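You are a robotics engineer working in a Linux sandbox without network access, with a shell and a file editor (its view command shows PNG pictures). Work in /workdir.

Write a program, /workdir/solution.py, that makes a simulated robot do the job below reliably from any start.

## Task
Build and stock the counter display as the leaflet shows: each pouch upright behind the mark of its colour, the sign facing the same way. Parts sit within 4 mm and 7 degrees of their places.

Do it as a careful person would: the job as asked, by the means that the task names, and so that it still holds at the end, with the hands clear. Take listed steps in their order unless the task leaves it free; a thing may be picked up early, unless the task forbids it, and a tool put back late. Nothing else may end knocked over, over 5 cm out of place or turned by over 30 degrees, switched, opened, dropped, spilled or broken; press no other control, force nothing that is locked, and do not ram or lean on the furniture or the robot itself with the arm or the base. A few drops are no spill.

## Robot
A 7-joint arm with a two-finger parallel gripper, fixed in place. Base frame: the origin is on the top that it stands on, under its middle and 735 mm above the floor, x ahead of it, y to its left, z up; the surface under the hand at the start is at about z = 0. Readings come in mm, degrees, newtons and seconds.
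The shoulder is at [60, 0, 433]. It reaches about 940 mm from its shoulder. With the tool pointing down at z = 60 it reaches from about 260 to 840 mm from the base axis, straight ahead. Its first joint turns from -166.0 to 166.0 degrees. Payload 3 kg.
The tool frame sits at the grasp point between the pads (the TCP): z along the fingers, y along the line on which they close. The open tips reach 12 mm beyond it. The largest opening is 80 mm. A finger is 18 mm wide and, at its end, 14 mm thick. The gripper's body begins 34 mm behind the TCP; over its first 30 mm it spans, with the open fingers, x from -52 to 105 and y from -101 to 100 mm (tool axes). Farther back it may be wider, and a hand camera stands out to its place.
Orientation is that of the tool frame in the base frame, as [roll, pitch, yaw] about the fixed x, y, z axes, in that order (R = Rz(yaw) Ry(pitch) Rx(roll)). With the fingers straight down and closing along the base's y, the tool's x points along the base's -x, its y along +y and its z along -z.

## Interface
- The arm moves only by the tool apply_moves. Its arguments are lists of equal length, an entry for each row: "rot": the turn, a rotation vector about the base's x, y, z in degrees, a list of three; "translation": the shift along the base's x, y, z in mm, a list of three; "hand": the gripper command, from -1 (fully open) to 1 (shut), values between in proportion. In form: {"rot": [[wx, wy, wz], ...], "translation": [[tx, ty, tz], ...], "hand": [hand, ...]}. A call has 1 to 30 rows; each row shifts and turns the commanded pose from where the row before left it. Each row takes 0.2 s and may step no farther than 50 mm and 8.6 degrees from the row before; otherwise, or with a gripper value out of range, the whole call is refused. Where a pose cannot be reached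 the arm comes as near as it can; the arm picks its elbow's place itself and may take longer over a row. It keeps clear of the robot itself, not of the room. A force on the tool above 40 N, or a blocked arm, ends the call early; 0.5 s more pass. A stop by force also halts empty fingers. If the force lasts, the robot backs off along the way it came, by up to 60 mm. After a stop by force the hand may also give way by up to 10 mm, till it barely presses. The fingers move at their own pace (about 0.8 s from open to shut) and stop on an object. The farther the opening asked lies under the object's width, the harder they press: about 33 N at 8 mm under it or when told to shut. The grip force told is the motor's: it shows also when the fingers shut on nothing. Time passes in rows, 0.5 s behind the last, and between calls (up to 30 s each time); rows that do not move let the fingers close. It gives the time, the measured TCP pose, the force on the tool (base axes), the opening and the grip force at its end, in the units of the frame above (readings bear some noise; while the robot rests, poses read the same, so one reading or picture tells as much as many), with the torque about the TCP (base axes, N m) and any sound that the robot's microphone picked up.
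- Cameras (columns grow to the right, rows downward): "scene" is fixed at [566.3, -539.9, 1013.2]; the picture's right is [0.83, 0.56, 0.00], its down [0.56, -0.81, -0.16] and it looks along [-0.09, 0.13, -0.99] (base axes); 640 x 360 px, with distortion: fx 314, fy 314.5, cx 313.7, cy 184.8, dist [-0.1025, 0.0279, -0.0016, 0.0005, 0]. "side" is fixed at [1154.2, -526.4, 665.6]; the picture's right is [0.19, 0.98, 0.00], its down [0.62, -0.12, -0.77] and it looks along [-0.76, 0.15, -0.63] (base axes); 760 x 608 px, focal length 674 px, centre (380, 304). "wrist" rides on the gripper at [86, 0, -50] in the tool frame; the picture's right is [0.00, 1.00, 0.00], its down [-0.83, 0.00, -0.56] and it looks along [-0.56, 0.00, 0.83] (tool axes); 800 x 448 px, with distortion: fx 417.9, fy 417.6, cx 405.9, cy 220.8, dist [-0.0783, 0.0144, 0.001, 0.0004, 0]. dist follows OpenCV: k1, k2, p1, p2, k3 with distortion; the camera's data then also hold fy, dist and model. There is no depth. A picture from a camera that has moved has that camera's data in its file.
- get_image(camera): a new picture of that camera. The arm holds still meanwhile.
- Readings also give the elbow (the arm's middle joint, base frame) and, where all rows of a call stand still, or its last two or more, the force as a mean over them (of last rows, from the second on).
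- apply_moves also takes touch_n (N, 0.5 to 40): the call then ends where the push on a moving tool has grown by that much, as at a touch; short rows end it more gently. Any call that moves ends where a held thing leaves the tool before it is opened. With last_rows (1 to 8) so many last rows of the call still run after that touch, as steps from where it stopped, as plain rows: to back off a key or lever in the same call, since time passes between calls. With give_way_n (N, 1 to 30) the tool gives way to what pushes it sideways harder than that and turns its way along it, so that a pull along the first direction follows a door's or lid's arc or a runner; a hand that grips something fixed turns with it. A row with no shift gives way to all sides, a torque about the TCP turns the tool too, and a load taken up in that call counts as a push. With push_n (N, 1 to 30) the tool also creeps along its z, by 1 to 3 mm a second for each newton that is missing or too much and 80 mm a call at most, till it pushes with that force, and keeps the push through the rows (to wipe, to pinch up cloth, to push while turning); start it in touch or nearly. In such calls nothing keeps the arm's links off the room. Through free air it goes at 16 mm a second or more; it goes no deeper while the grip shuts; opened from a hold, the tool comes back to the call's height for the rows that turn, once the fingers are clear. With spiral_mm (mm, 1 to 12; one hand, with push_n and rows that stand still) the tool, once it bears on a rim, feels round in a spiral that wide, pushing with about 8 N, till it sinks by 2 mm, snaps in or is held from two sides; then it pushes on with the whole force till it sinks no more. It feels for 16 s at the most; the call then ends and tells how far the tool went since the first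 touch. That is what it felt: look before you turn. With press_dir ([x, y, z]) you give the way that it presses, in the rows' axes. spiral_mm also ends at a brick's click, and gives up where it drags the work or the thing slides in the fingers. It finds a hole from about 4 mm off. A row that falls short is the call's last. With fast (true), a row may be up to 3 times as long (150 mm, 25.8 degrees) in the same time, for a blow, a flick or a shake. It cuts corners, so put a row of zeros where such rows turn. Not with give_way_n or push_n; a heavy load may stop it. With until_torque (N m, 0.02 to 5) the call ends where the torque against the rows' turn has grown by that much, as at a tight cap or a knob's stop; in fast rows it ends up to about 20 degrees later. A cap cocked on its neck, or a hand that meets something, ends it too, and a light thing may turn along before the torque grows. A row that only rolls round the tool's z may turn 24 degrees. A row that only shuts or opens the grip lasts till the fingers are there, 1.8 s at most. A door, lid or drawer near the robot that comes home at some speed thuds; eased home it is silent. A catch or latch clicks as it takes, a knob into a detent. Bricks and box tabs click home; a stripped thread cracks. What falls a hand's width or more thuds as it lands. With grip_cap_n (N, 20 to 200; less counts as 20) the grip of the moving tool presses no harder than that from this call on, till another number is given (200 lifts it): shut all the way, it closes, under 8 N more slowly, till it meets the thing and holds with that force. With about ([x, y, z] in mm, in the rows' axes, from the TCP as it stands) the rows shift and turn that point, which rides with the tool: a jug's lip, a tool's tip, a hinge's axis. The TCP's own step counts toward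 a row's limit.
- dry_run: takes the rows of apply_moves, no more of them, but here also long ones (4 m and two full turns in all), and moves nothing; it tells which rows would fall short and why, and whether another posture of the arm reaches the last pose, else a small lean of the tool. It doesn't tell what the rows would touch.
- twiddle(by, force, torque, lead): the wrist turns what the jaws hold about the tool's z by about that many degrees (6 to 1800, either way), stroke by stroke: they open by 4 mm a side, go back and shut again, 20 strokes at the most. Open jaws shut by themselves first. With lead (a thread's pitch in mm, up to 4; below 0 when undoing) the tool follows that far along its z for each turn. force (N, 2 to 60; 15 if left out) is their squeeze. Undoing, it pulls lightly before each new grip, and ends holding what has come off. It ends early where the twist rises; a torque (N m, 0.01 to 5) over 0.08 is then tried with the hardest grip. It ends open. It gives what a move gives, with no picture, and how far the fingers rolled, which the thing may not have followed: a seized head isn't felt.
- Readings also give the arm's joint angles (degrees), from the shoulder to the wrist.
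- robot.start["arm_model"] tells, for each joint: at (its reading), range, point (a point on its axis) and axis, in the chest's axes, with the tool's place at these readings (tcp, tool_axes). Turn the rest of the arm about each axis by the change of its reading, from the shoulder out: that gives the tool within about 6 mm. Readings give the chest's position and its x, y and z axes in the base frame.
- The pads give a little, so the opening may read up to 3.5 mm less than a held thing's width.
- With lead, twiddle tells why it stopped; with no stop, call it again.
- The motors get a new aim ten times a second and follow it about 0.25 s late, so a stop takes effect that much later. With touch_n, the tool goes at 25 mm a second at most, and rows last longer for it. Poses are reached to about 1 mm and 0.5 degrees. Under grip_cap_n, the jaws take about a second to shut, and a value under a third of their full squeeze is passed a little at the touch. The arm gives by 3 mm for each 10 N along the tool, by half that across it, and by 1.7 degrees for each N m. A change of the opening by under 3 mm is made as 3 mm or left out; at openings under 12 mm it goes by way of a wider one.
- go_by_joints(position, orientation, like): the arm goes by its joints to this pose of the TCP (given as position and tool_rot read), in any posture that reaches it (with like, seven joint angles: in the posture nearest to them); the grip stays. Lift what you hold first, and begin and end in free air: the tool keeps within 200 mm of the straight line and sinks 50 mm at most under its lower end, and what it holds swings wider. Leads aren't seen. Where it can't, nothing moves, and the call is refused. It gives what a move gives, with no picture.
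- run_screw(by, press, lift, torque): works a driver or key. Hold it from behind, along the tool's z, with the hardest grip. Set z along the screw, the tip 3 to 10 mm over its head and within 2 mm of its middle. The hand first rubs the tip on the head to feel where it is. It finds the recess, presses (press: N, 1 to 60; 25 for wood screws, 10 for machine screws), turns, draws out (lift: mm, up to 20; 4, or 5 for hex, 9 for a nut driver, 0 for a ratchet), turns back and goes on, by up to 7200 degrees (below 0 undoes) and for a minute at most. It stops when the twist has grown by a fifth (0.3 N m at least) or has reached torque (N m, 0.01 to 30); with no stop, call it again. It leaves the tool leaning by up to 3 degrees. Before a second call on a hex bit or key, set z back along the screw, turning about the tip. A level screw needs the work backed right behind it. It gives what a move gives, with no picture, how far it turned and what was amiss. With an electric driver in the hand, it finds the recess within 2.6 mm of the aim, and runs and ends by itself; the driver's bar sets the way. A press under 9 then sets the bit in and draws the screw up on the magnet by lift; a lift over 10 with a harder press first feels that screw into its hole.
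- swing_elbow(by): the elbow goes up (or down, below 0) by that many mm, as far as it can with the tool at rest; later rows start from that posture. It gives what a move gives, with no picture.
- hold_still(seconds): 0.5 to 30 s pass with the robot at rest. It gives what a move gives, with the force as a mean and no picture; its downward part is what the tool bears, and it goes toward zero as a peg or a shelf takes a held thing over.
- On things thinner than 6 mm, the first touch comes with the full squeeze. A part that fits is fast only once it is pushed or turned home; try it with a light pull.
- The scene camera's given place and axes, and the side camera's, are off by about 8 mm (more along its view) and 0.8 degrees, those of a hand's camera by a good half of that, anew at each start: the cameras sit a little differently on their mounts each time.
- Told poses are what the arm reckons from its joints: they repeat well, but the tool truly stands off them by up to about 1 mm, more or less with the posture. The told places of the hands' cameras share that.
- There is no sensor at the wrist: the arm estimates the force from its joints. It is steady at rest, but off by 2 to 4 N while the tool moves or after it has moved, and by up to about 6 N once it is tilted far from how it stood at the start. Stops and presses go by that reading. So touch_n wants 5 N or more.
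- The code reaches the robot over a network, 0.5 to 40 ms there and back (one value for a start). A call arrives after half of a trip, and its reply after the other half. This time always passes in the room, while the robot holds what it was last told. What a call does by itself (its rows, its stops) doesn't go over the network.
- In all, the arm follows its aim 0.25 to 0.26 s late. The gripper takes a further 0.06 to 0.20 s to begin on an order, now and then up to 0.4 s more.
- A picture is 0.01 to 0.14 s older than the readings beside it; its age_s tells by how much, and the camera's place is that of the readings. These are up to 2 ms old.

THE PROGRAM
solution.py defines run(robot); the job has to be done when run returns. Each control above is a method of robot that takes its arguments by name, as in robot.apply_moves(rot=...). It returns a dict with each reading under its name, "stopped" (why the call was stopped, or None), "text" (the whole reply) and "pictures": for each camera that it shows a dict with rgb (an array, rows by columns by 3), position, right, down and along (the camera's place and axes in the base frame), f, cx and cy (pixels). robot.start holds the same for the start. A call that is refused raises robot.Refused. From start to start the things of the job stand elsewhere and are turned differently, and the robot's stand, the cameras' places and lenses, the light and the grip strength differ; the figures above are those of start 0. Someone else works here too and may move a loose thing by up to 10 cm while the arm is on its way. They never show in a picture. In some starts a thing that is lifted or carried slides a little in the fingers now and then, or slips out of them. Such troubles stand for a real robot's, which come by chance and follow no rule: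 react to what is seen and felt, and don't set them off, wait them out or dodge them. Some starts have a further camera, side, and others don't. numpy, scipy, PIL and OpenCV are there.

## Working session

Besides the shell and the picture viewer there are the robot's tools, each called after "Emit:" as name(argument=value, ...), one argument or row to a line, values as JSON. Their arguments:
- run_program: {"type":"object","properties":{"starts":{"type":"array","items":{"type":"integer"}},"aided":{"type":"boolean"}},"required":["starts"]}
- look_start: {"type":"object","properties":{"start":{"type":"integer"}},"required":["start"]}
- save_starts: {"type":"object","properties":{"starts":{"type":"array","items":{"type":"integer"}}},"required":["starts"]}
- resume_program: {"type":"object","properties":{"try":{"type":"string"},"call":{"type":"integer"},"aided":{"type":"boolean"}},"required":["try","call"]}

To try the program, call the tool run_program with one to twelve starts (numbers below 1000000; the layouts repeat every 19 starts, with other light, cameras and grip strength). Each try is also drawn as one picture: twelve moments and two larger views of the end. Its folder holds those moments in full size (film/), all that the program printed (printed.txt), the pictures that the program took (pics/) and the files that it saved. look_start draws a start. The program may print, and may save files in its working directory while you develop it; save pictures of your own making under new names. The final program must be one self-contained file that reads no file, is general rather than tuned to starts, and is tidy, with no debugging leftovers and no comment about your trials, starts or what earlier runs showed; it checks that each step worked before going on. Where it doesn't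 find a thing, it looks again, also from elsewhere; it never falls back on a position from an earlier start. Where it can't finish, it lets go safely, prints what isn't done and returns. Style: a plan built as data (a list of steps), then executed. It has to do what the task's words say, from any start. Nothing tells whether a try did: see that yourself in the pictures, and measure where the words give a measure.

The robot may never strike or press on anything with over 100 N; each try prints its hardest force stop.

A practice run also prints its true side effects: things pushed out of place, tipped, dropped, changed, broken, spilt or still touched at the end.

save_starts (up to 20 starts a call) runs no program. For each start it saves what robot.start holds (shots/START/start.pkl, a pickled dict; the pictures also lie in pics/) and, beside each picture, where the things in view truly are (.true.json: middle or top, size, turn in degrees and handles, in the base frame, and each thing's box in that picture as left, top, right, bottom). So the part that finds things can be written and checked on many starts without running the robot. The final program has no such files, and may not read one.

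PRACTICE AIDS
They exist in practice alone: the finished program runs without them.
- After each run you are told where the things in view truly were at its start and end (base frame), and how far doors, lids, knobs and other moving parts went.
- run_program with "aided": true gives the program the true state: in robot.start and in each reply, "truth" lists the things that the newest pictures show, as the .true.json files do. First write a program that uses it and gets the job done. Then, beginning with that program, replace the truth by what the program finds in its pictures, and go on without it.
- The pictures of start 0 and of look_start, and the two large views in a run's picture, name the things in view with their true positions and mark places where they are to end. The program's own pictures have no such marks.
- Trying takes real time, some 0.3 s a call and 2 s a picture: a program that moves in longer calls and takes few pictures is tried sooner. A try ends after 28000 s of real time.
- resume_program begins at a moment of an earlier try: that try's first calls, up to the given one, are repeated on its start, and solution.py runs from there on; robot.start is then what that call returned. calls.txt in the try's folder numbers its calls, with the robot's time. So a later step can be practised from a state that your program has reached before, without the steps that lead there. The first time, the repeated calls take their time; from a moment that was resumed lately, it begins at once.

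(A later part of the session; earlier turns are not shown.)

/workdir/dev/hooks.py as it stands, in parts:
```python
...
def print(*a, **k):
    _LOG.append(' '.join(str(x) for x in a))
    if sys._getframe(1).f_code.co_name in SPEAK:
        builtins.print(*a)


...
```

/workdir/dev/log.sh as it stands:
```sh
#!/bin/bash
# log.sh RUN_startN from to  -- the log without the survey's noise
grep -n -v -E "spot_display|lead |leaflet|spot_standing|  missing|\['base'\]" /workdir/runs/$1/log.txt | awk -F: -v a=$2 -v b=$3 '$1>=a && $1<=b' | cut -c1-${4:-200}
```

View /tmp/v.png

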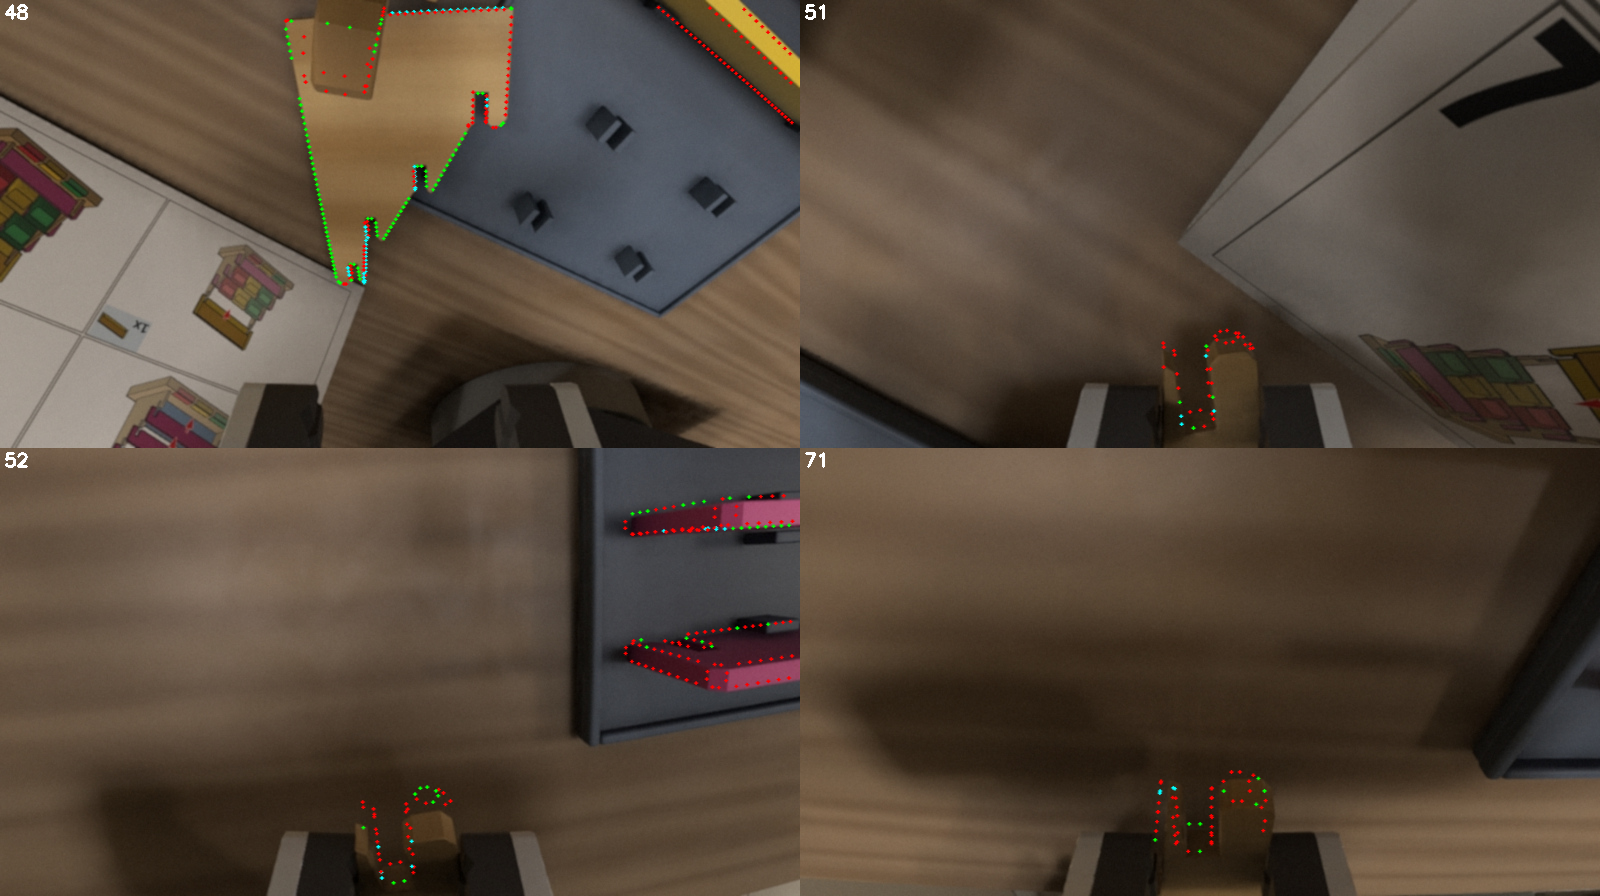

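```bash
cd /workdir; dev/log.sh 021_start6 60 420 170 | grep -v "measure_grip" | sed -n 1,130p
```

```text
60:    held display side v28 off [-0.6   1.52 -0.21] tilt 0 o=5.6
62:Setback: injected right side
63:[133] t=228.1 survey
64:EVENT     moved v29 call 137 display side [274.0, -237.0, 3.0] yaw -77.0 tilt 90 from [73.0, -259.0, 90.0] yaw 11.0
91:[176] t=328.0 spot_fallen
97:[176] t=328.0 select right side
98:[176] t=328.0 draw_clear
99:  [180] apply_moves t=360.5 p=[253.9, -255.1, 18.2] F=[0.7, -0.4, -0.3] o=0.0 j=[-53, 41, 1, 156, 3, -18, -115] stop=stopped in row 15: the force on the tool changed b
100:  [182] apply_moves t=362.3 p=[249.1, -258.3, 17.9] F=[-0.1, 0.7, -1.6] o=0.0 j=[-54, 41, 1, 156, 2, -18, -115] stop=stopped in row 3: the force on the tool passed it
101:[183] t=363.8 survey
102:EVENT     moved v41 call 187 display side [273.0, -238.0, 3.0] yaw -60.0 tilt 90 from [274.0, -237.0, 3.0] yaw -77.0
137:[249] t=522.5 spot_fallen
143:[249] t=522.5 select right side
144:[249] t=522.5 draw_clear
145:  [253] apply_moves t=558.1 p=[255.4, -253.2, 18.2] F=[0.9, 1.2, -1.0] o=0.0 j=[-53, 41, 1, 156, 2, -18, -114] stop=stopped in row 15: the force on the tool passed it
146:  [255] apply_moves t=561.1 p=[230.1, -273.2, 17.9] F=[0.1, 2.0, 3.0] o=0.0 j=[-58, 41, 0, 156, -2, -18, -117] stop=stopped in row 8: the force on the tool changed by
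147:[256] t=562.7 survey
148:EVENT     moved v60 call 260 display side [260.0, -250.0, 3.0] yaw -60.0 tilt 90 from [273.0, -238.0, 3.0] yaw -60.0
175:[299] t=669.8 spot_fallen
181:[299] t=669.8 select right side
182:[299] t=669.8 draw_clear
183:  [303] apply_moves t=703.0 p=[245.3, -275.0, 18.0] F=[0.4, 1.3, 1.4] o=0.0 j=[-56, 41, 0, 155, 0, -16, -36] stop=stopped in row 16: the force on the tool changed by 
184:  [305] apply_moves t=706.1 p=[228.3, -303.2, 18.0] F=[1.1, 0.7, 2.3] o=0.0 j=[-60, 41, -1, 153, -4, -14, -38] stop=stopped in row 8: the force on the tool changed by
185:[306] t=707.4 survey
212:[349] t=811.4 spot_fallen
218:[349] t=811.4 select right side
219:[349] t=811.4 draw_clear
220:  [353] apply_moves t=845.1 p=[259.1, -252.1, 18.1] F=[0.1, 1.1, -1.8] o=0.0 j=[-53, 41, 2, 156, 3, -18, -135] stop=stopped in row 16: the force on the tool changed b
221:[356] t=849.3 survey
222:EVENT     moved v84 call 360 display side [253.0, -254.0, 3.0] yaw -61.0 tilt 90 from [260.0, -250.0, 3.0] yaw -60.0
223:EVENT     moved v84 call 360 pink rail [55.0, -398.0, 24.0] yaw 11.0 tilt 0 from [58.0, -397.0, 24.0] yaw 11.0
224:EVENT     moved v84 call 360 yellow sign board [47.0, -359.0, 40.0] yaw 11.0 tilt 0 from [51.0, -357.0, 40.0] yaw 11.0
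230:EVENT     moved v86 call 369 display parts tray [46.0, -354.0, 13.0] yaw 11.0 tilt 0 from [50.0, -353.0, 13.0] yaw 11.0
252:[399] t=953.9 spot_fallen
258:[399] t=953.9 select right side
259:    grasp [-10.97  42.   146.12] z [ 0.99  0.   -0.1 ] x [-0.1   0.   -0.99] lean 0.0 cost 6.0 at [ 184.92 -302.31    2.7 ] seat False width 22 cpu 0.5
260:[399] t=953.9 take right side
261:    fit fit ['side'] v[96, 97, 98] d=[ 0.24  0.39 -0.11  0.12  0.11  0.02] s=0.87 n=601 ends=0.91
262:EVENT     held display side v99 off [ 4.11  2.35 -1.  ] tilt 86 o=22.7
263:EVENT     moved v99 call 422 pink rail [70.0, -476.0, 24.0] yaw 12.0 tilt 0 from [73.0, -475.0, 24.0] yaw 11.0
264:EVENT     moved v99 call 422 pink rail [62.0, -437.0, 24.0] yaw 12.0 tilt 0 from [65.0, -436.0, 24.0] yaw 11.0
269:[422] t=1000.1 set_down right side
270:    held display side v100 off [1.59 0.16 0.18] tilt 0 o=22.7
272:  [429] apply_moves t=1017.5 p=[-212.4, -324.3, 146.7] F=[-0.6, 1.2, 0.0] o=22.7 j=[-125, 59, -2, 84, -6, 117, -187] stop=stopped in row 10: the force on the tool cha
273:[430] t=1018.2 release
274:    set down at [-172.   -336.74   84.  ] tilt 0.0 cpu 3.4
275:[432] t=1020.6 select right side
276:    grasp [  0.  42. 146.] z [-0. -0. -1.] x [ 0.  1. -0.] lean 0 cost 0.3 at [-172.   -336.74    0.  ] seat [95.2  0.  10. ] width 5.5 cpu 0.5
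277:[432] t=1020.6 take right side
278:EVENT     moved v101 call 438 display side [-171.0, -336.0, 84.0] yaw 59.0 tilt 0 from [-16.0, -275.0, 90.0] yaw 11.0
279:    fit fit ['side'] v[101, 102, 103] d=[-1.53 -1.03  0.61 -0.01 -0.11 -0.87] s=0.74 n=759 ends=0.74
280:    fit fit ['side'] v[104] d=[-0.   -0.78 -0.04 -0.02  0.06 -0.13] s=0.93 n=114 ends=0.34
281:    held display side v105 off [-0.83  1.14 -0.43] tilt 0 o=5.9
283:[459] t=1060.9 seat right side
284:    held display side v106 off [-0.29  0.59 -0.74] tilt 0 o=5.9
287:    held display side v107 off [-0.84  0.92 -0.27] tilt 0 o=5.9
290:  [473] apply_moves t=1078.6 p=[328.9, -281.7, 167.8] F=[-1.3, 2.5, 2.4] o=5.9 j=[-44, 10, -1, 158, 5, 11, -34] stop=stopped in row 7: the force on the tool changed b
291:    held display side v108 off [-0.5   0.09  0.01] tilt 2 o=5.9
294:  [483] apply_moves t=1087.6 p=[330.5, -281.6, 168.4] F=[-0.1, 0.0, 1.1] o=5.9 j=[-42, 10, -3, 157, 3, 12, -32] stop=stopped in row 8: the force on the tool changed b
295:    held display side v109 off [-0.72 -0.3   1.1 ] tilt 2 o=5.9
298:  [492] apply_moves t=1095.1 p=[327.9, -280.7, 165.2] F=[-0.7, 0.6, -1.1] o=5.9 j=[-46, 10, 1, 159, 10, 7, -38] stop=stopped in row 4: the force on the tool changed b
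299:  [498] apply_moves t=1100.1 p=[328.2, -281.3, 170.7] F=[-0.7, 1.4, -1.5] o=5.9 j=[-47, 9, 2, 159, 12, 9, -40] stop=stopped in row 3: the force on the tool changed by
300:    held display side v110 off [-0.95 -0.41  0.3 ] tilt 5 o=5.9
303:  [508] apply_moves t=1109.1 p=[330.5, -282.4, 168.0] F=[-1.6, 0.3, -0.6] o=5.9 j=[-42, 10, -3, 157, 5, 12, -33] stop=stopped in row 8: the force on the tool changed 
304:    held display side v111 off [-1.16 -0.91  0.65] tilt 3 o=5.9
307:  [517] apply_moves t=1116.2 p=[328.4, -281.0, 170.6] F=[0.4, 0.8, -1.8] o=5.9 j=[-45, 9, 0, 159, 10, 8, -37] stop=stopped in row 3: the force on the tool changed by 
308:  [524] apply_moves t=1123.2 p=[330.9, -281.6, 167.3] F=[-1.4, 0.2, 0.1] o=5.9 j=[-41, 10, -4, 157, 5, 12, -33] stop=stopped in row 8: the force on the tool changed b
309:    held display side v112 off [-0.88 -2.18  1.55] tilt 3 o=5.9
312:  [533] apply_moves t=1132.3 p=[332.2, -281.3, 166.8] F=[-0.5, 1.1, 1.4] o=5.9 j=[-39, 10, -6, 157, 5, 12, -32] stop=stopped in row 10: the force on the tool changed 
313:    held display side v113 off [-0.21 -2.95  1.8 ] tilt 4 o=5.9
316:  [543] apply_moves t=1141.8 p=[332.8, -283.4, 167.2] F=[0.3, 1.2, -1.7] o=5.9 j=[-38, 10, -7, 156, 5, 13, -33] stop=stopped in row 10: the force on the tool changed 
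317:EVENT     held display side v114 off [-1.07 -2.77  2.75] tilt 3 o=5.9
320:  [552] apply_moves t=1148.8 p=[327.8, -280.6, 170.4] F=[-1.1, 1.3, -0.2] o=5.9 j=[-41, 9, -3, 159, 12, 8, -39] stop=stopped in row 4: the force on the tool changed b
321:  [559] apply_moves t=1155.3 p=[329.6, -280.8, 166.0] F=[-0.9, 1.3, 0.2] o=5.9 j=[-38, 10, -6, 158, 8, 10, -36] stop=stopped in row 6: the force on the tool changed b
322:    held display side v115 off [-0.99 -2.55  1.76] tilt 5 o=5.9
325:  [568] apply_moves t=1162.1 p=[328.5, -280.5, 170.3] F=[1.2, 0.9, -0.9] o=5.9 j=[-41, 9, -3, 159, 13, 8, -40] stop=stopped in row 4: the force on the tool changed by
326:  [571] apply_moves t=1164.7 p=[327.5, -280.4, 170.4] F=[0.6, 1.0, -0.4] o=5.9 j=[-41, 9, -3, 160, 13, 8, -40] stop=stopped in row 3: the force on the tool changed by
327:    held display side v116 off [-0.65 -2.48  2.31] tilt 7 o=5.9
330:  [580] apply_moves t=1171.4 p=[328.1, -281.7, 170.5] F=[-0.1, 2.6, -0.1] o=5.9 j=[-41, 9, -3, 159, 14, 9, -40] stop=stopped in row 3: the force on the tool changed b
331:  [586] apply_moves t=1176.2 p=[326.7, -281.0, 170.3] F=[-0.7, 2.3, -1.5] o=5.9 j=[-41, 9, -3, 160, 14, 8, -41] stop=stopped in row 3: the force on the tool changed b
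332:    held display side v117 off [-0.65 -1.88  2.33] tilt 7 o=5.9
335:  [593] apply_moves t=1183.2 p=[331.3, -281.8, 167.1] F=[0.0, 1.1, -1.6] o=5.9 j=[-36, 10, -8, 157, 7, 13, -34] stop=stopped in row 9: the force on the tool changed b
336:    held display side v118 off [-1.03 -1.45  1.56] tilt 3 o=5.9
339:  [602] apply_moves t=1190.5 p=[327.2, -281.8, 169.8] F=[0.9, 1.9, -0.7] o=5.9 j=[-41, 9, -3, 159, 16, 8, -43] stop=stopped in row 4: the force on the tool changed by
340:  [608] apply_moves t=1195.4 p=[327.6, -281.7, 170.4] F=[-0.3, 0.8, 0.7] o=5.9 j=[-40, 9, -4, 159, 14, 8, -42] stop=stopped in row 4: the force on the tool changed by
341:    held display side v119 off [-1.29 -2.27  2.26] tilt 7 o=5.9
344:  [617] apply_moves t=1202.2 p=[326.9, -279.8, 170.5] F=[-0.1, 0.7, 0.0] o=5.9 j=[-40, 9, -4, 159, 14, 9, -41] stop=stopped in row 3: the force on the tool changed by
345:  [621] apply_moves t=1206.7 p=[328.4, -280.8, 165.8] F=[-0.3, 0.1, -1.1] o=5.9 j=[-37, 10, -7, 158, 10, 11, -37] stop=stopped in row 6: the force on the tool changed
346:    held display side v120 off [-0.34 -2.    1.7 ] tilt 5 o=5.9
349:  [630] apply_moves t=1213.5 p=[327.7, -282.2, 170.6] F=[-0.5, 0.8, -0.8] o=5.9 j=[-40, 9, -4, 159, 14, 9, -41] stop=stopped in row 4: the force on the tool changed b
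350:  [636] apply_moves t=1218.4 p=[326.7, -282.2, 170.4] F=[-0.2, 0.5, -1.2] o=5.9 j=[-41, 9, -3, 159, 16, 8, -43] stop=stopped in row 4: the force on the tool changed b
351:    held display side v121 off [-0.37 -1.63  2.29] tilt 7 o=5.9
354:  [645] apply_moves t=1225.0 p=[327.5, -281.8, 170.4] F=[0.6, 0.3, -2.5] o=5.9 j=[-39, 9, -5, 159, 14, 9, -41] stop=stopped in row 3: the force on the tool changed by
355:  [651] apply_moves t=1229.8 p=[327.6, -281.4, 170.5] F=[-0.6, -0.6, -1.8] o=5.9 j=[-39, 9, -5, 159, 14, 9, -41] stop=stopped in row 3: the force on the tool changed 
356:    held display side v122 off [-0.91 -0.94  1.48] tilt 6 o=5.9
359:  [661] apply_moves t=1239.4 p=[333.8, -282.6, 164.7] F=[-0.6, 1.7, -0.2] o=5.9 j=[-35, 11, -10, 156, 8, 13, -35] stop=stopped in row 11: the force on the tool change
360:    held display side v123 off [-0.73 -2.06  1.79] tilt 3 o=5.9
363:  [670] apply_moves t=1246.6 p=[327.1, -281.7, 170.2] F=[1.2, 1.2, -2.1] o=5.9 j=[-39, 9, -5, 159, 16, 8, -43] stop=stopped in row 3: the force on the tool changed by
364:  [677] apply_moves t=1253.8 p=[331.6, -282.5, 166.7] F=[-1.5, 2.2, 5.3] o=5.9 j=[-33, 10, -11, 157, 9, 12, -35] stop=stopped in row 9: the force on the tool changed 
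365:    held display side v124 off [-1.02 -1.88  1.71] tilt 4 o=5.9
368:  [686] apply_moves t=1260.8 p=[328.3, -279.9, 170.0] F=[0.6, 1.0, -3.0] o=5.9 j=[-37, 9, -6, 159, 16, 8, -42] stop=stopped in row 3: the force on the tool changed by
369:  [693] apply_moves t=1268.0 p=[331.2, -282.5, 166.6] F=[0.1, 1.0, -0.5] o=5.9 j=[-34, 10, -10, 157, 11, 12, -37] stop=stopped in row 9: the force on the tool changed
370:    held display side v125 off [-0.29 -2.96  1.72] tilt 4 o=5.9
373:  [702] apply_moves t=1274.8 p=[327.4, -282.7, 170.3] F=[1.6, 1.0, -0.6] o=5.9 j=[-36, 9, -7, 159, 16, 9, -42] stop=stopped in row 4: the force on the tool changed by
374:  [708] apply_moves t=1279.8 p=[327.7, -282.8, 170.3] F=[-1.3, 0.9, -0.5] o=5.9 j=[-37, 9, -7, 159, 16, 9, -42] stop=stopped in row 4: the force on the tool changed b
375:    held display side v126 off [-1.07 -2.31  1.6 ] tilt 7 o=5.9
378:Setback: the right side will not go in
379:[711] t=1281.8 survey
380:    held display side v127 off [ 0.5  -0.99  1.91] tilt 5 o=5.9
387:    held display side v128 off [-0.27 -2.18  2.2 ] tilt 5 o=5.9
389:    held display side v129 off [-1.46 -2.1   2.33] tilt 5 o=5.9
393:[721] t=1299.0 seat right side
394:    held display side v130 off [-0.71 -1.72  2.24] tilt 2 o=5.9
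397:    held display side v131 off [-0.59 -0.95  2.45] tilt 2 o=5.9
400:  [734] apply_moves t=1312.4 p=[328.1, -281.5, 170.2] F=[0.3, 1.4, -0.1] o=5.9 j=[-48, 9, 3, 160, 10, 7, -38] stop=stopped in row 4: the force on the tool changed by 
401:  [738] apply_moves t=1317.4 p=[332.1, -282.1, 166.3] F=[-1.4, 1.0, 2.9] o=5.9 j=[-43, 10, -3, 158, 4, 11, -31] stop=stopped in row 9: the force on the tool changed b
402:EVENT     held display side v132 off [-0.1  -3.47  2.  ] tilt 4 o=5.9
405:  [747] apply_moves t=1324.3 p=[327.1, -281.2, 170.3] F=[2.0, 0.9, -1.0] o=5.9 j=[-47, 9, 1, 159, 10, 8, -38] stop=stopped in row 4: the force on the tool changed by 
406:  [749] apply_moves t=1326.1 p=[327.2, -280.2, 170.0] F=[1.5, 0.9, -2.4] o=5.9 j=[-46, 9, 1, 160, 10, 8, -37] stop=stopped in row 3: the force on the tool changed by 
407:    held display side v133 off [-0.55 -2.48  1.86] tilt 7 o=5.9
410:  [758] apply_moves t=1333.0 p=[327.6, -281.4, 170.2] F=[0.9, 1.8, -0.7] o=5.9 j=[-47, 9, 2, 159, 11, 9, -39] stop=stopped in row 4: the force on the tool changed by 
411:  [761] apply_moves t=1335.8 p=[328.3, -281.2, 170.3] F=[1.0, 1.3, -1.4] o=5.9 j=[-47, 9, 2, 159, 11, 9, -39] stop=stopped in row 4: the force on the tool changed by 
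412:    held display side v134 off [-0.63 -2.46  2.78] tilt 7 o=5.9
417:  [770] apply_moves t=1343.2 p=[326.7, -280.7, 165.9] F=[0.3, 1.4, -2.4] o=5.9 j=[-43, 10, -3, 158, 4, 11, -32] stop=stopped in row 4: the force on the tool changed b
418:  [776] apply_moves t=1347.8 p=[326.4, -281.7, 170.4] F=[1.1, 0.9, 0.1] o=5.9 j=[-43, 9, -3, 158, 4, 12, -33] stop=stopped in row 3: the force on the tool changed by 
419:    held display side v135 off [-1.66  1.34 -0.09] tilt 4 o=5.9
```

```bash
cd /workdir; dev/log.sh 021_start0 100 330 190 | grep -v "measure_grip" | head -50; python3 dev/shots.py 021/0 1 1 0 | tail -12
```

```text
102:[193] t=416.7 spot_fallen
108:[193] t=416.7 select right side
109:    grasp [  0.  42. 146.] z [-0. -0. -1.] x [ 0.  1. -0.] lean 0 cost 0.6 at [ 379.19 -230.01    0.22] seat [95.2  0.  10. ] width 5.5 cpu 0.5
110:[193] t=416.7 take right side
111:    fit fit ['side'] v[48, 49, 50] d=[-2.54 -0.21  0.06 -0.02 -0.04  0.46] s=0.88 n=581 ends=0.83
112:    fit fit ['side'] v[51] d=[-0.09 -0.12  0.05 -0.08 -0.01 -0.09] s=0.95 n=91 ends=0.69
113:    held display side v52 off [-0.31  0.64 -0.44] tilt 0 o=5.6
115:[219] t=474.6 seat right side
116:    held display side v53 off [-1.53  0.54 -0.29] tilt 1 o=5.6
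119:    held display side v54 off [-1.34  0.95 -0.46] tilt 1 o=5.6
122:  [231] apply_moves t=486.7 p=[446.3, -192.3, 170.8] F=[-0.1, -0.2, 1.4] o=5.6 j=[-30, 13, 3, 152, 3, 11, -20] stop=stopped in row 4: the force on the tool changed by as much a []
123:  [238] apply_moves t=495.4 p=[452.2, -193.3, 156.6] F=[-1.0, -0.3, 1.9] o=5.6 j=[-27, 17, 1, 148, 0, 15, -18] stop=stopped in row 15: the force on the tool changed by as much  []
124:    held display side v55 off [-1.58  1.24 -0.54] tilt 0 o=5.6
127:[240] t=496.4 release
128:[242] t=499.5 inspect
130:    fit judge ['side'] v[56, 57] d=[-0.4  -0.63  0.82  0.12 -0.23 -0.54] s=0.89 n=346 ends=0.91
131:[252] t=511.4 select front rail
132:[252] t=511.4 select front rail
133:    grasp [ 0.  0. 24.] z [ 0.  0. -1.] x [-1.  0. -0.] lean 0 cost 0.5 at [ 217.25 -425.09    5.66] seat [  0. -40.  30.] width 5.5 cpu 8.5
134:[252] t=511.4 take front rail
135:    fit fit ['rail'] v[58, 59] d=[ 0.26  0.09  0.5  -0.09 -0.07  0.05] s=0.95 n=452 ends=0.96
136:    fit fit ['rail'] v[60] d=[ 0.    0.67  0.11 -0.01  0.13 -0.04] s=0.98 n=90 ends=0.00
137:    held pink rail v61 off [-1.87 -0.   -0.71] tilt 0 o=5.6
139:Setback: injected front rail
140:[279] t=560.6 survey
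141:EVENT     moved v62 call 283 pink rail [263.0, -462.0, 13.0] yaw -23.0 tilt 87 from [216.0, -426.0, 24.0] yaw 4.0
142:EVENT     moved v62 call 283 yellow sign board [208.0, -301.0, 40.0] yaw 4.0 tilt 8 from [209.0, -306.0, 40.0] yaw 4.0
169:[321] t=651.4 spot_fallen
175:[321] t=651.4 select front rail
176:    grasp [-0.83 -3.91 18.  ] z [ 0.21  0.98 -0.  ] x [-0.98  0.21 -0.  ] lean 0.0 cost 5.6 at [ 256.25 -477.99   12.42] seat False width 36.0 cpu 1.3
177:[321] t=651.4 take front rail
178:    fit fit ['rail'] v[74, 75, 76] d=[ 0.41 -0.03  0.22  0.05  0.06  0.04] s=0.96 n=472 ends=0.92
179:  [341] apply_moves t=720.4 p=[262.1, -460.9, 29.7] F=[-1.1, -1.6, 1.7] o=52.0 j=[-64, 44, 2, 126, 44, 8, -82] stop=stopped in row 6: the force on the tool changed by as much a []
180:Setback: the fingers met something at the rail
181:[342] t=721.5 survey
208:[386] t=815.3 spot_fallen
214:[386] t=815.3 select front rail
215:    grasp [-35.83  -3.91  18.  ] z [ 0.21  0.98 -0.  ] x [-0.98  0.21 -0.  ] lean 0.0 cost 5.8 at [ 256.16 -478.04   11.69] seat False width 36.0 cpu 1.2
216:[386] t=815.3 take front rail
217:    fit fit ['rail'] v[89, 90, 91] d=[ 0.32 -0.5   0.3  -0.82  0.03  0.01] s=0.93 n=468 ends=0.90
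218:    held pink rail v92 off [-0.98 -0.14  0.56] tilt 87 o=35.2
223:[409] t=887.0 set_down front rail
224:    held pink rail v93 off [ 0.1   1.26 -1.5 ] tilt 89 o=35.2
226:  [416] apply_moves t=902.7 p=[-41.1, -425.7, 145.5] F=[0.8, -1.2, 4.5] o=35.2 j=[-107, 59, -3, 83, 13, 116, 5] stop=stopped in row 9: the force on the tool changed by as much a []
227:[417] t=903.4 release
228:    set down at [ -37.91 -422.55  110.28] tilt 89.8 cpu 2.5
229:[419] t=906.1 select front rail
230:    grasp [-16.     0.    25.14] z [ 0.14  0.   -0.99] x [-0.99  0.   -0.14] lean 0 cost 2.5 at [ -53.51 -413.58  110.22] seat [  0. -40.  30.] width 5.5 cpu 0.5
231:[419] t=906.1 take front rail
232:EVENT     moved v94 call 425 pink rail [-38.0, -424.0, 110.0] yaw -139.0 tilt 90 from [216.0, -426.0, 24.0] yaw 4.0
184 760 wrist ['scan', 'look_at', '<lambda>'] None
185 763 wrist ['scan', 'look_at', '<lambda>'] None
186 768 wrist ['scan', 'look_at', '<lambda>'] None
187 772 wrist ['scan', 'look_at', '<lambda>'] None
188 775 wrist ['scan', 'look_at', '<lambda>'] None
189 778 wrist ['scan', 'look_at', '<lambda>'] None
190 782 wrist ['scan', 'look_at', '<lambda>'] None
191 786 wrist ['scan', 'look_at', '<lambda>'] None
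192 789 wrist ['scan', 'look_at', '<lambda>'] None
193 792 wrist ['scan', 'look_at', '<lambda>'] None
194 795 wrist ['scan', 'look_at', '<lambda>'] None
195 798 wrist ['scan', 'look_at', '<lambda>'] None
```

```bash
cd /workdir; sed -n 281,302p runs/021_start6/log.txt | cut -c1-200; grep -n -E "above|over 40|40 N|F=\[[^]]*[0-9]{2}\." runs/021_start6/log.txt | cut -c1-220 | head; grep -n -E "Setback|set_down|grasp|set down" runs/021_start6/log.txt | cut -c1-200 | sed -n 8,60p;  python3 dev/shots.py 021/6 2 1 1 107 108 110 116
```

```text
    held display side v105 off [-0.83  1.14 -0.43] tilt 0 o=5.9
    fit measure_grip ['side'] v[105] d=[-0.34  0.56 -0.06  0.08 -0.1   0.01] s=1.00 n=78 ends=0.67
[459] t=1060.9 seat right side
    held display side v106 off [-0.29  0.59 -0.74] tilt 0 o=5.9
    fit measure_grip ['side'] v[106] d=[-0.37  0.11 -0.03 -0.02 -0.12  0.  ] s=1.00 n=78 ends=0.67
    fit fit ['base'] v[106] d=[-0.31  1.62 -0.57  0.17  0.07 -0.03] s=0.96 n=296 ends=0.99
    held display side v107 off [-0.84  0.92 -0.27] tilt 0 o=5.9
    fit measure_grip ['side'] v[107] d=[-0.4  -0.05 -0.04 -0.03 -0.2  -0.  ] s=0.90 n=74 ends=0.67
    fit fit ['base'] v[107] d=[-0.2  -0.83 -0.04  0.09  0.05 -0.  ] s=0.92 n=359 ends=0.96
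  [473] apply_moves t=1078.6 p=[328.9, -281.7, 167.8] F=[-1.3, 2.5, 2.4] o=5.9 j=[-44, 10, -1, 158, 5, 11, -34] stop=stopped in row 7: the force on the tool changed by as much a []
    held display side v108 off [-0.5   0.09  0.01] tilt 2 o=5.9
    fit measure_grip ['side'] v[108] d=[-0.46  0.2  -0.    0.01 -0.2   0.  ] s=0.97 n=76 ends=0.00
    fit fit ['base'] v[108] d=[ 0.46  0.31 -0.13  0.16  0.02 -0.02] s=0.97 n=350 ends=0.98
  [483] apply_moves t=1087.6 p=[330.5, -281.6, 168.4] F=[-0.1, 0.0, 1.1] o=5.9 j=[-42, 10, -3, 157, 3, 12, -32] stop=stopped in row 8: the force on the tool changed by as much a []
    held display side v109 off [-0.72 -0.3   1.1 ] tilt 2 o=5.9
    fit measure_grip ['side'] v[109] d=[-0.44  0.27 -0.   -0.02 -0.13  0.01] s=0.92 n=76 ends=0.00
    fit fit ['base'] v[109] d=[-0.17 -0.17 -0.09  0.15  0.03  0.01] s=0.97 n=351 ends=0.98
  [492] apply_moves t=1095.1 p=[327.9, -280.7, 165.2] F=[-0.7, 0.6, -1.1] o=5.9 j=[-46, 10, 1, 159, 10, 7, -38] stop=stopped in row 4: the force on the tool changed by as much a []
  [498] apply_moves t=1100.1 p=[328.2, -281.3, 170.7] F=[-0.7, 1.4, -1.5] o=5.9 j=[-47, 9, 2, 159, 12, 9, -40] stop=stopped in row 3: the force on the tool changed by as much a []
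    held display side v110 off [-0.95 -0.41  0.3 ] tilt 5 o=5.9
    fit measure_grip ['side'] v[110] d=[-0.51  0.23 -0.   -0.18 -0.15  0.  ] s=0.92 n=74 ends=0.00
    fit fit ['base'] v[110] d=[ 0.03  0.06 -0.11  0.14 -0.02  0.02] s=0.95 n=357 ends=0.96
584:  [1139] apply_moves t=1837.4 p=[195.4, -390.7, 32.1] F=[6.8, 2.1, 14.7] o=11.5 j=[-70, 38, -1, 142, -4, 3, 12] stop=stopped in row 1: the force on the tool passed its limit at  []
378:Setback: the right side will not go in
493:Setback: the right side will not go in
508:[985] t=1531.7 set_down right side
513:    set down at [-173.61 -485.58   84.  ] tilt 0.0 cpu 3.3
515:    grasp [  0.    12.   108.42] z [ 0.    0.26 -0.97] x [0.   0.97 0.26] lean 0 cost 1.4 at [-173.61 -485.58    0.  ] seat [95.2  0.  10. ] width 5.5 cpu 1.0
539:    grasp [ 0.  0. 24.] z [ 0.  0. -1.] x [-1.  0. -0.] lean 0 cost 0.3 at [  71.03 -476.82    6.26] seat [  0. -40.  30.] width 5.5 cpu 7.2
545:Setback: injected front rail
580:    grasp [35.28 -4.07 16.51] z [-0.07  0.94  0.34] x [-1.   -0.07  0.  ] lean 0.0 cost 12.5 at [ 167.21 -356.59   16.6 ] seat False width 36.0 cpu 5.1
585:Setback: the fingers did not get the rail
621:    grasp [-34.   0.  24.] z [ 0.  0. -1.] x [-1.  0. -0.] lean 0 cost 0.6 at [ 190.16 -357.27    0.69] seat [  0. -40.  30.] width 5.5 cpu 8.2
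624:Setback: the rail is not where it was
658:    grasp [-34.   0.  24.] z [ 0.  0. -1.] x [-1.  0. -0.] lean 0 cost 0.8 at [ 189.53 -355.49    1.87] seat [  0. -40.  30.] width 5.5 cpu 5.5
661:Setback: the rail is not where it was
695:    grasp [-34.   0.  24.] z [ 0.  0. -1.] x [-1.  0. -0.] lean 0 cost 1.0 at [ 189.46 -355.32    1.34] seat [  0. -40.  30.] width 5.5 cpu 5.4
698:Setback: the rail is not where it was
733:    grasp [36.1   0.   14.15] z [-0.28  0.    0.96] x [-0.96  0.   -0.28] lean 0.0 cost 6.1 at [ 189.67 -356.05   37.84] seat False width 6.0 cpu 0.9
739:[1373] t=2385.8 set_down front rail
744:    set down at [-171.66 -516.61  110.88] tilt 90.0 cpu 11.6
746:    grasp [16.    0.   25.14] z [-0.14  0.   -0.99] x [ 0.99 -0.   -0.14] lean 0 cost 3.5 at [-189.66 -516.58  110.87] seat [  0. -40.  30.] width 5.5 cpu 0.5
770:    grasp [ 0.  0. 50.] z [ 0.  0. -1.] x [-1.  0. -0.] lean 0 cost 0.0 at [  48.68 -358.57    7.55] seat [  0.  40. 142.] width 5.5 cpu 1.6
776:Setback: injected sign
813:    grasp [35.97  6.93 34.  ] z [-0.14 -0.99  0.  ] x [-0.99  0.14  0.  ] lean 0.0 cost 6.8 at [ 216.58 -372.19   16.12] seat False width 68.0 cpu 1.6
818:[1544] t=2710.9 set_down sign
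823:    set down at [-171.42 -336.68  110.4 ] tilt 89.9 cpu 3.1
825:    grasp [ 0.    0.   51.14] z [-0.14  0.   -0.99] x [ 0.99 -0.   -0.14] lean 0 cost 2.9 at [-200.85 -319.66  110.35] seat [  0.  40. 142.] width 5.5 cpu 0.4
```

View /tmp/v.png

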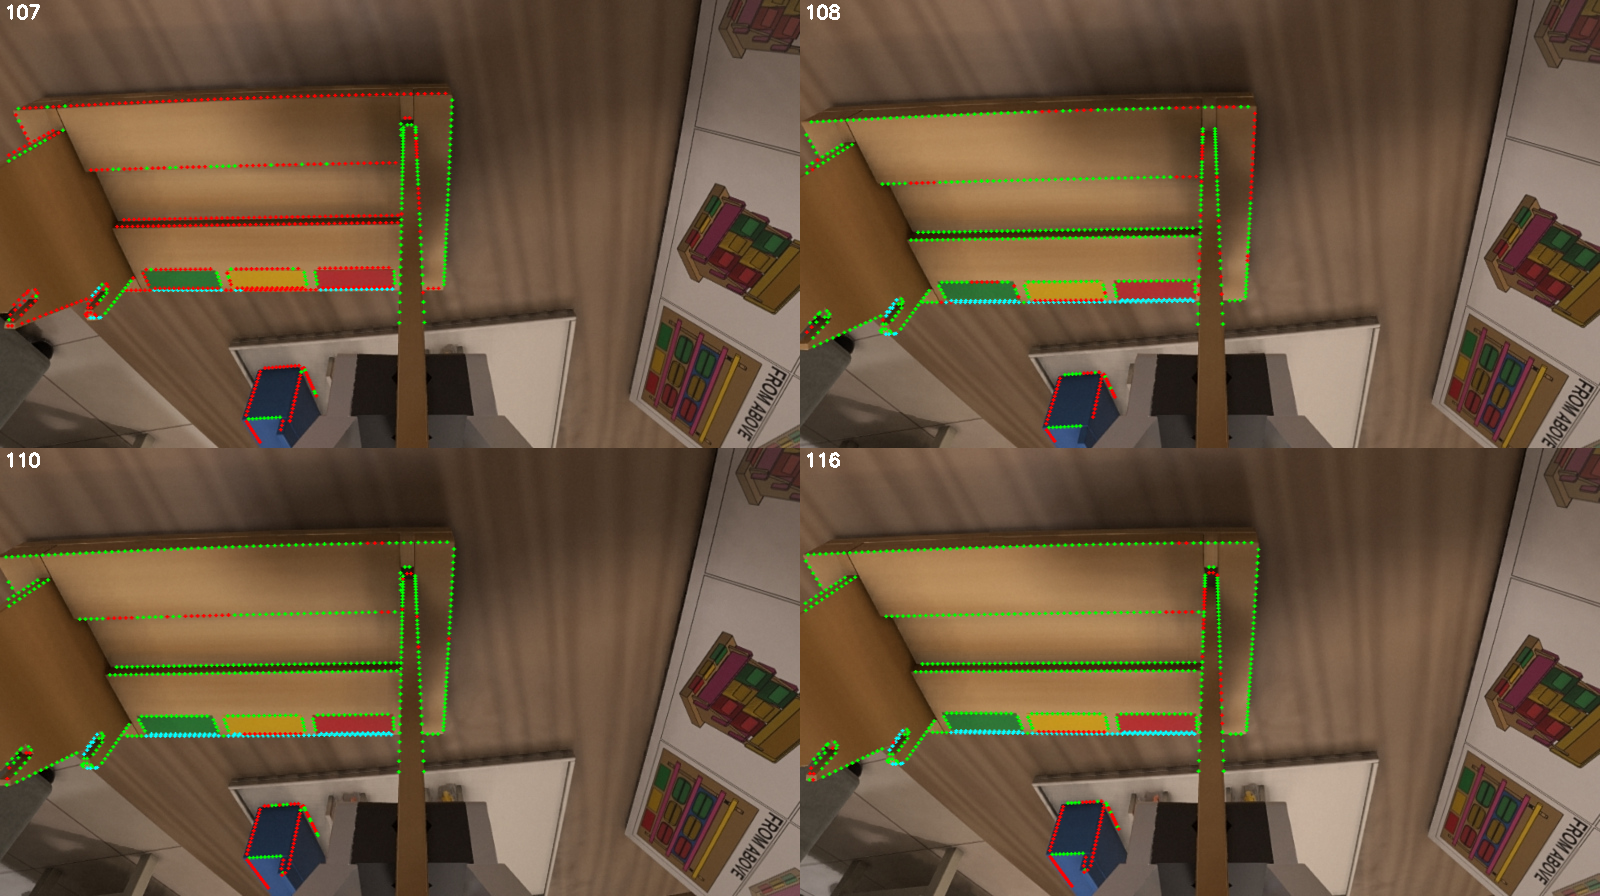

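```bash
cd /workdir; cat > dev/attempts.py <<'E'
import sys,re,glob,collections
kind=sys.argv[1]; rows=collections.defaultdict(list)
for f in sorted(sum((glob.glob(f'/workdir/runs/{r}_start*/log.txt') for r in sys.argv[2:]),[])):
    g=None; n=None
    for l in open(f):
        if l.startswith('    grasp'): g=re.sub(r'\s+',' ',l.split('lean')[0][9:]).replace('-0. ','0. ').replace('-0.]','0.]')
        m=re.match(r'\[\d+\] t=\S+ (\w+) ?(.*)',l)
        if n is not None and (m or l.startswith('Setback')):
            rows[key].append((n-2,f.split('/')[-2].replace('_start','/'))); n=None
        if m and m[1]=='seat' and kind in m[2]: n=0; key=g; seen=set()
        if n is not None:
            v=re.search(r'measure_grip.* v\[(\d+)\]',l)
            if v and v[1] not in seen: seen.add(v[1]); n+=1
for k,v in sorted(rows.items()): print(k,len(v),[x for x in v if x[0]!=1])
E
python3 dev/attempts.py side 015 016 017 018 019 020 021; for k in step rail sign; do echo $k; python3 dev/attempts.py $k 016 017 018 019 020 021 | grep -v "\[\]$"; done
```

```text
 [ 0. 12. 108.42] z [ 0. 0.26 -0.97] x [0. 0.97 0.26]  3 []
 [ 0. 12. 109.] z [ 0. 0.37 -0.93] x [0. 0.93 0.37]  1 []
 [ 0. 12. 112.86] z [ 0. 0.48 -0.87] x [0. 0.87 0.48]  1 [(4, '021/2')]
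 [ 0. 4. 95.5] z [ 0. 0.37 -0.93] x [0. 0.93 0.37]  25 [(2, '015/13'), (3, '015/14'), (-2, '015/8'), (2, '016/16'), (2, '016/18'), (3, '016/6'), (16, '020/18')]
 [ 0. 4. 95.86] z [ 0. 0.48 -0.87] x [0. 0.87 0.48]  6 [(11, '021/2')]
 [ 0. 4. 96.] z [ 0. 0.59 -0.81] x [0. -0.81 -0.59]  1 []
 [ 0. 4. 96.] z [ 0. 0.59 -0.81] x [0. 0.81 0.59]  1 []
 [ 0. 42. 146.] z [ 0. 0. -1.] x [0. -1. 0.]  1 [(4, '021/3')]
 [ 0. 42. 146.] z [0. 0. -1.] x [ 0. 1. 0.]  18 [(19, '015/11'), (2, '016/4'), (-2, '020/17'), (19, '021/6'), (19, '021/6')]
 [ 0. 42. 147.14] z [0. -0.14 -0.99] x [0. -0.99 0.14]  2 [(2, '020/17')]
 [ 0. 42. 147.92] z [0. -0.26 -0.97] x [0. -0.97 0.26]  4 []
step
 [ 0. 16. 61.5] z [0. 0. -1.] x [ 1. 0. 0.]  2 [(2, '018/5'), (2, '019/5')]
 [-24. 16. 66.14] z [ 0.14 0. -0.99] x [ 0.99 0. 0.14]  1 [(2, '020/7')]
 [-24. 16. 69.64] z [ 0.14 0. -0.99] x [ 0.99 0. 0.14]  1 [(2, '016/18')]
 [-32. 16. 61.5] z [0. 0. -1.] x [ 1. 0. 0.]  5 [(2, '016/0'), (2, '016/11'), (2, '016/15'), (2, '016/3'), (2, '020/17')]
 [-32. 16. 65.] z [0. 0. -1.] x [ 1. 0. 0.]  1 [(2, '020/18')]
 [32. 16. 61.5] z [ 0. 0. -1.] x [-1. 0. 0.]  7 [(3, '016/1'), (2, '016/17'), (2, '016/2'), (2, '016/4'), (2, '016/5'), (2, '016/6'), (2, '020/8')]
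 [38. 16. 62.64] z [ 0.14 0. -0.99] x [-0.99 0. -0.14]  1 [(2, '016/16')]
rail
sign
 [ 0. 0. 50.] z [ 0. 0. -1.] x [-1. 0. 0.]  8 [(-2, '020/7')]
```

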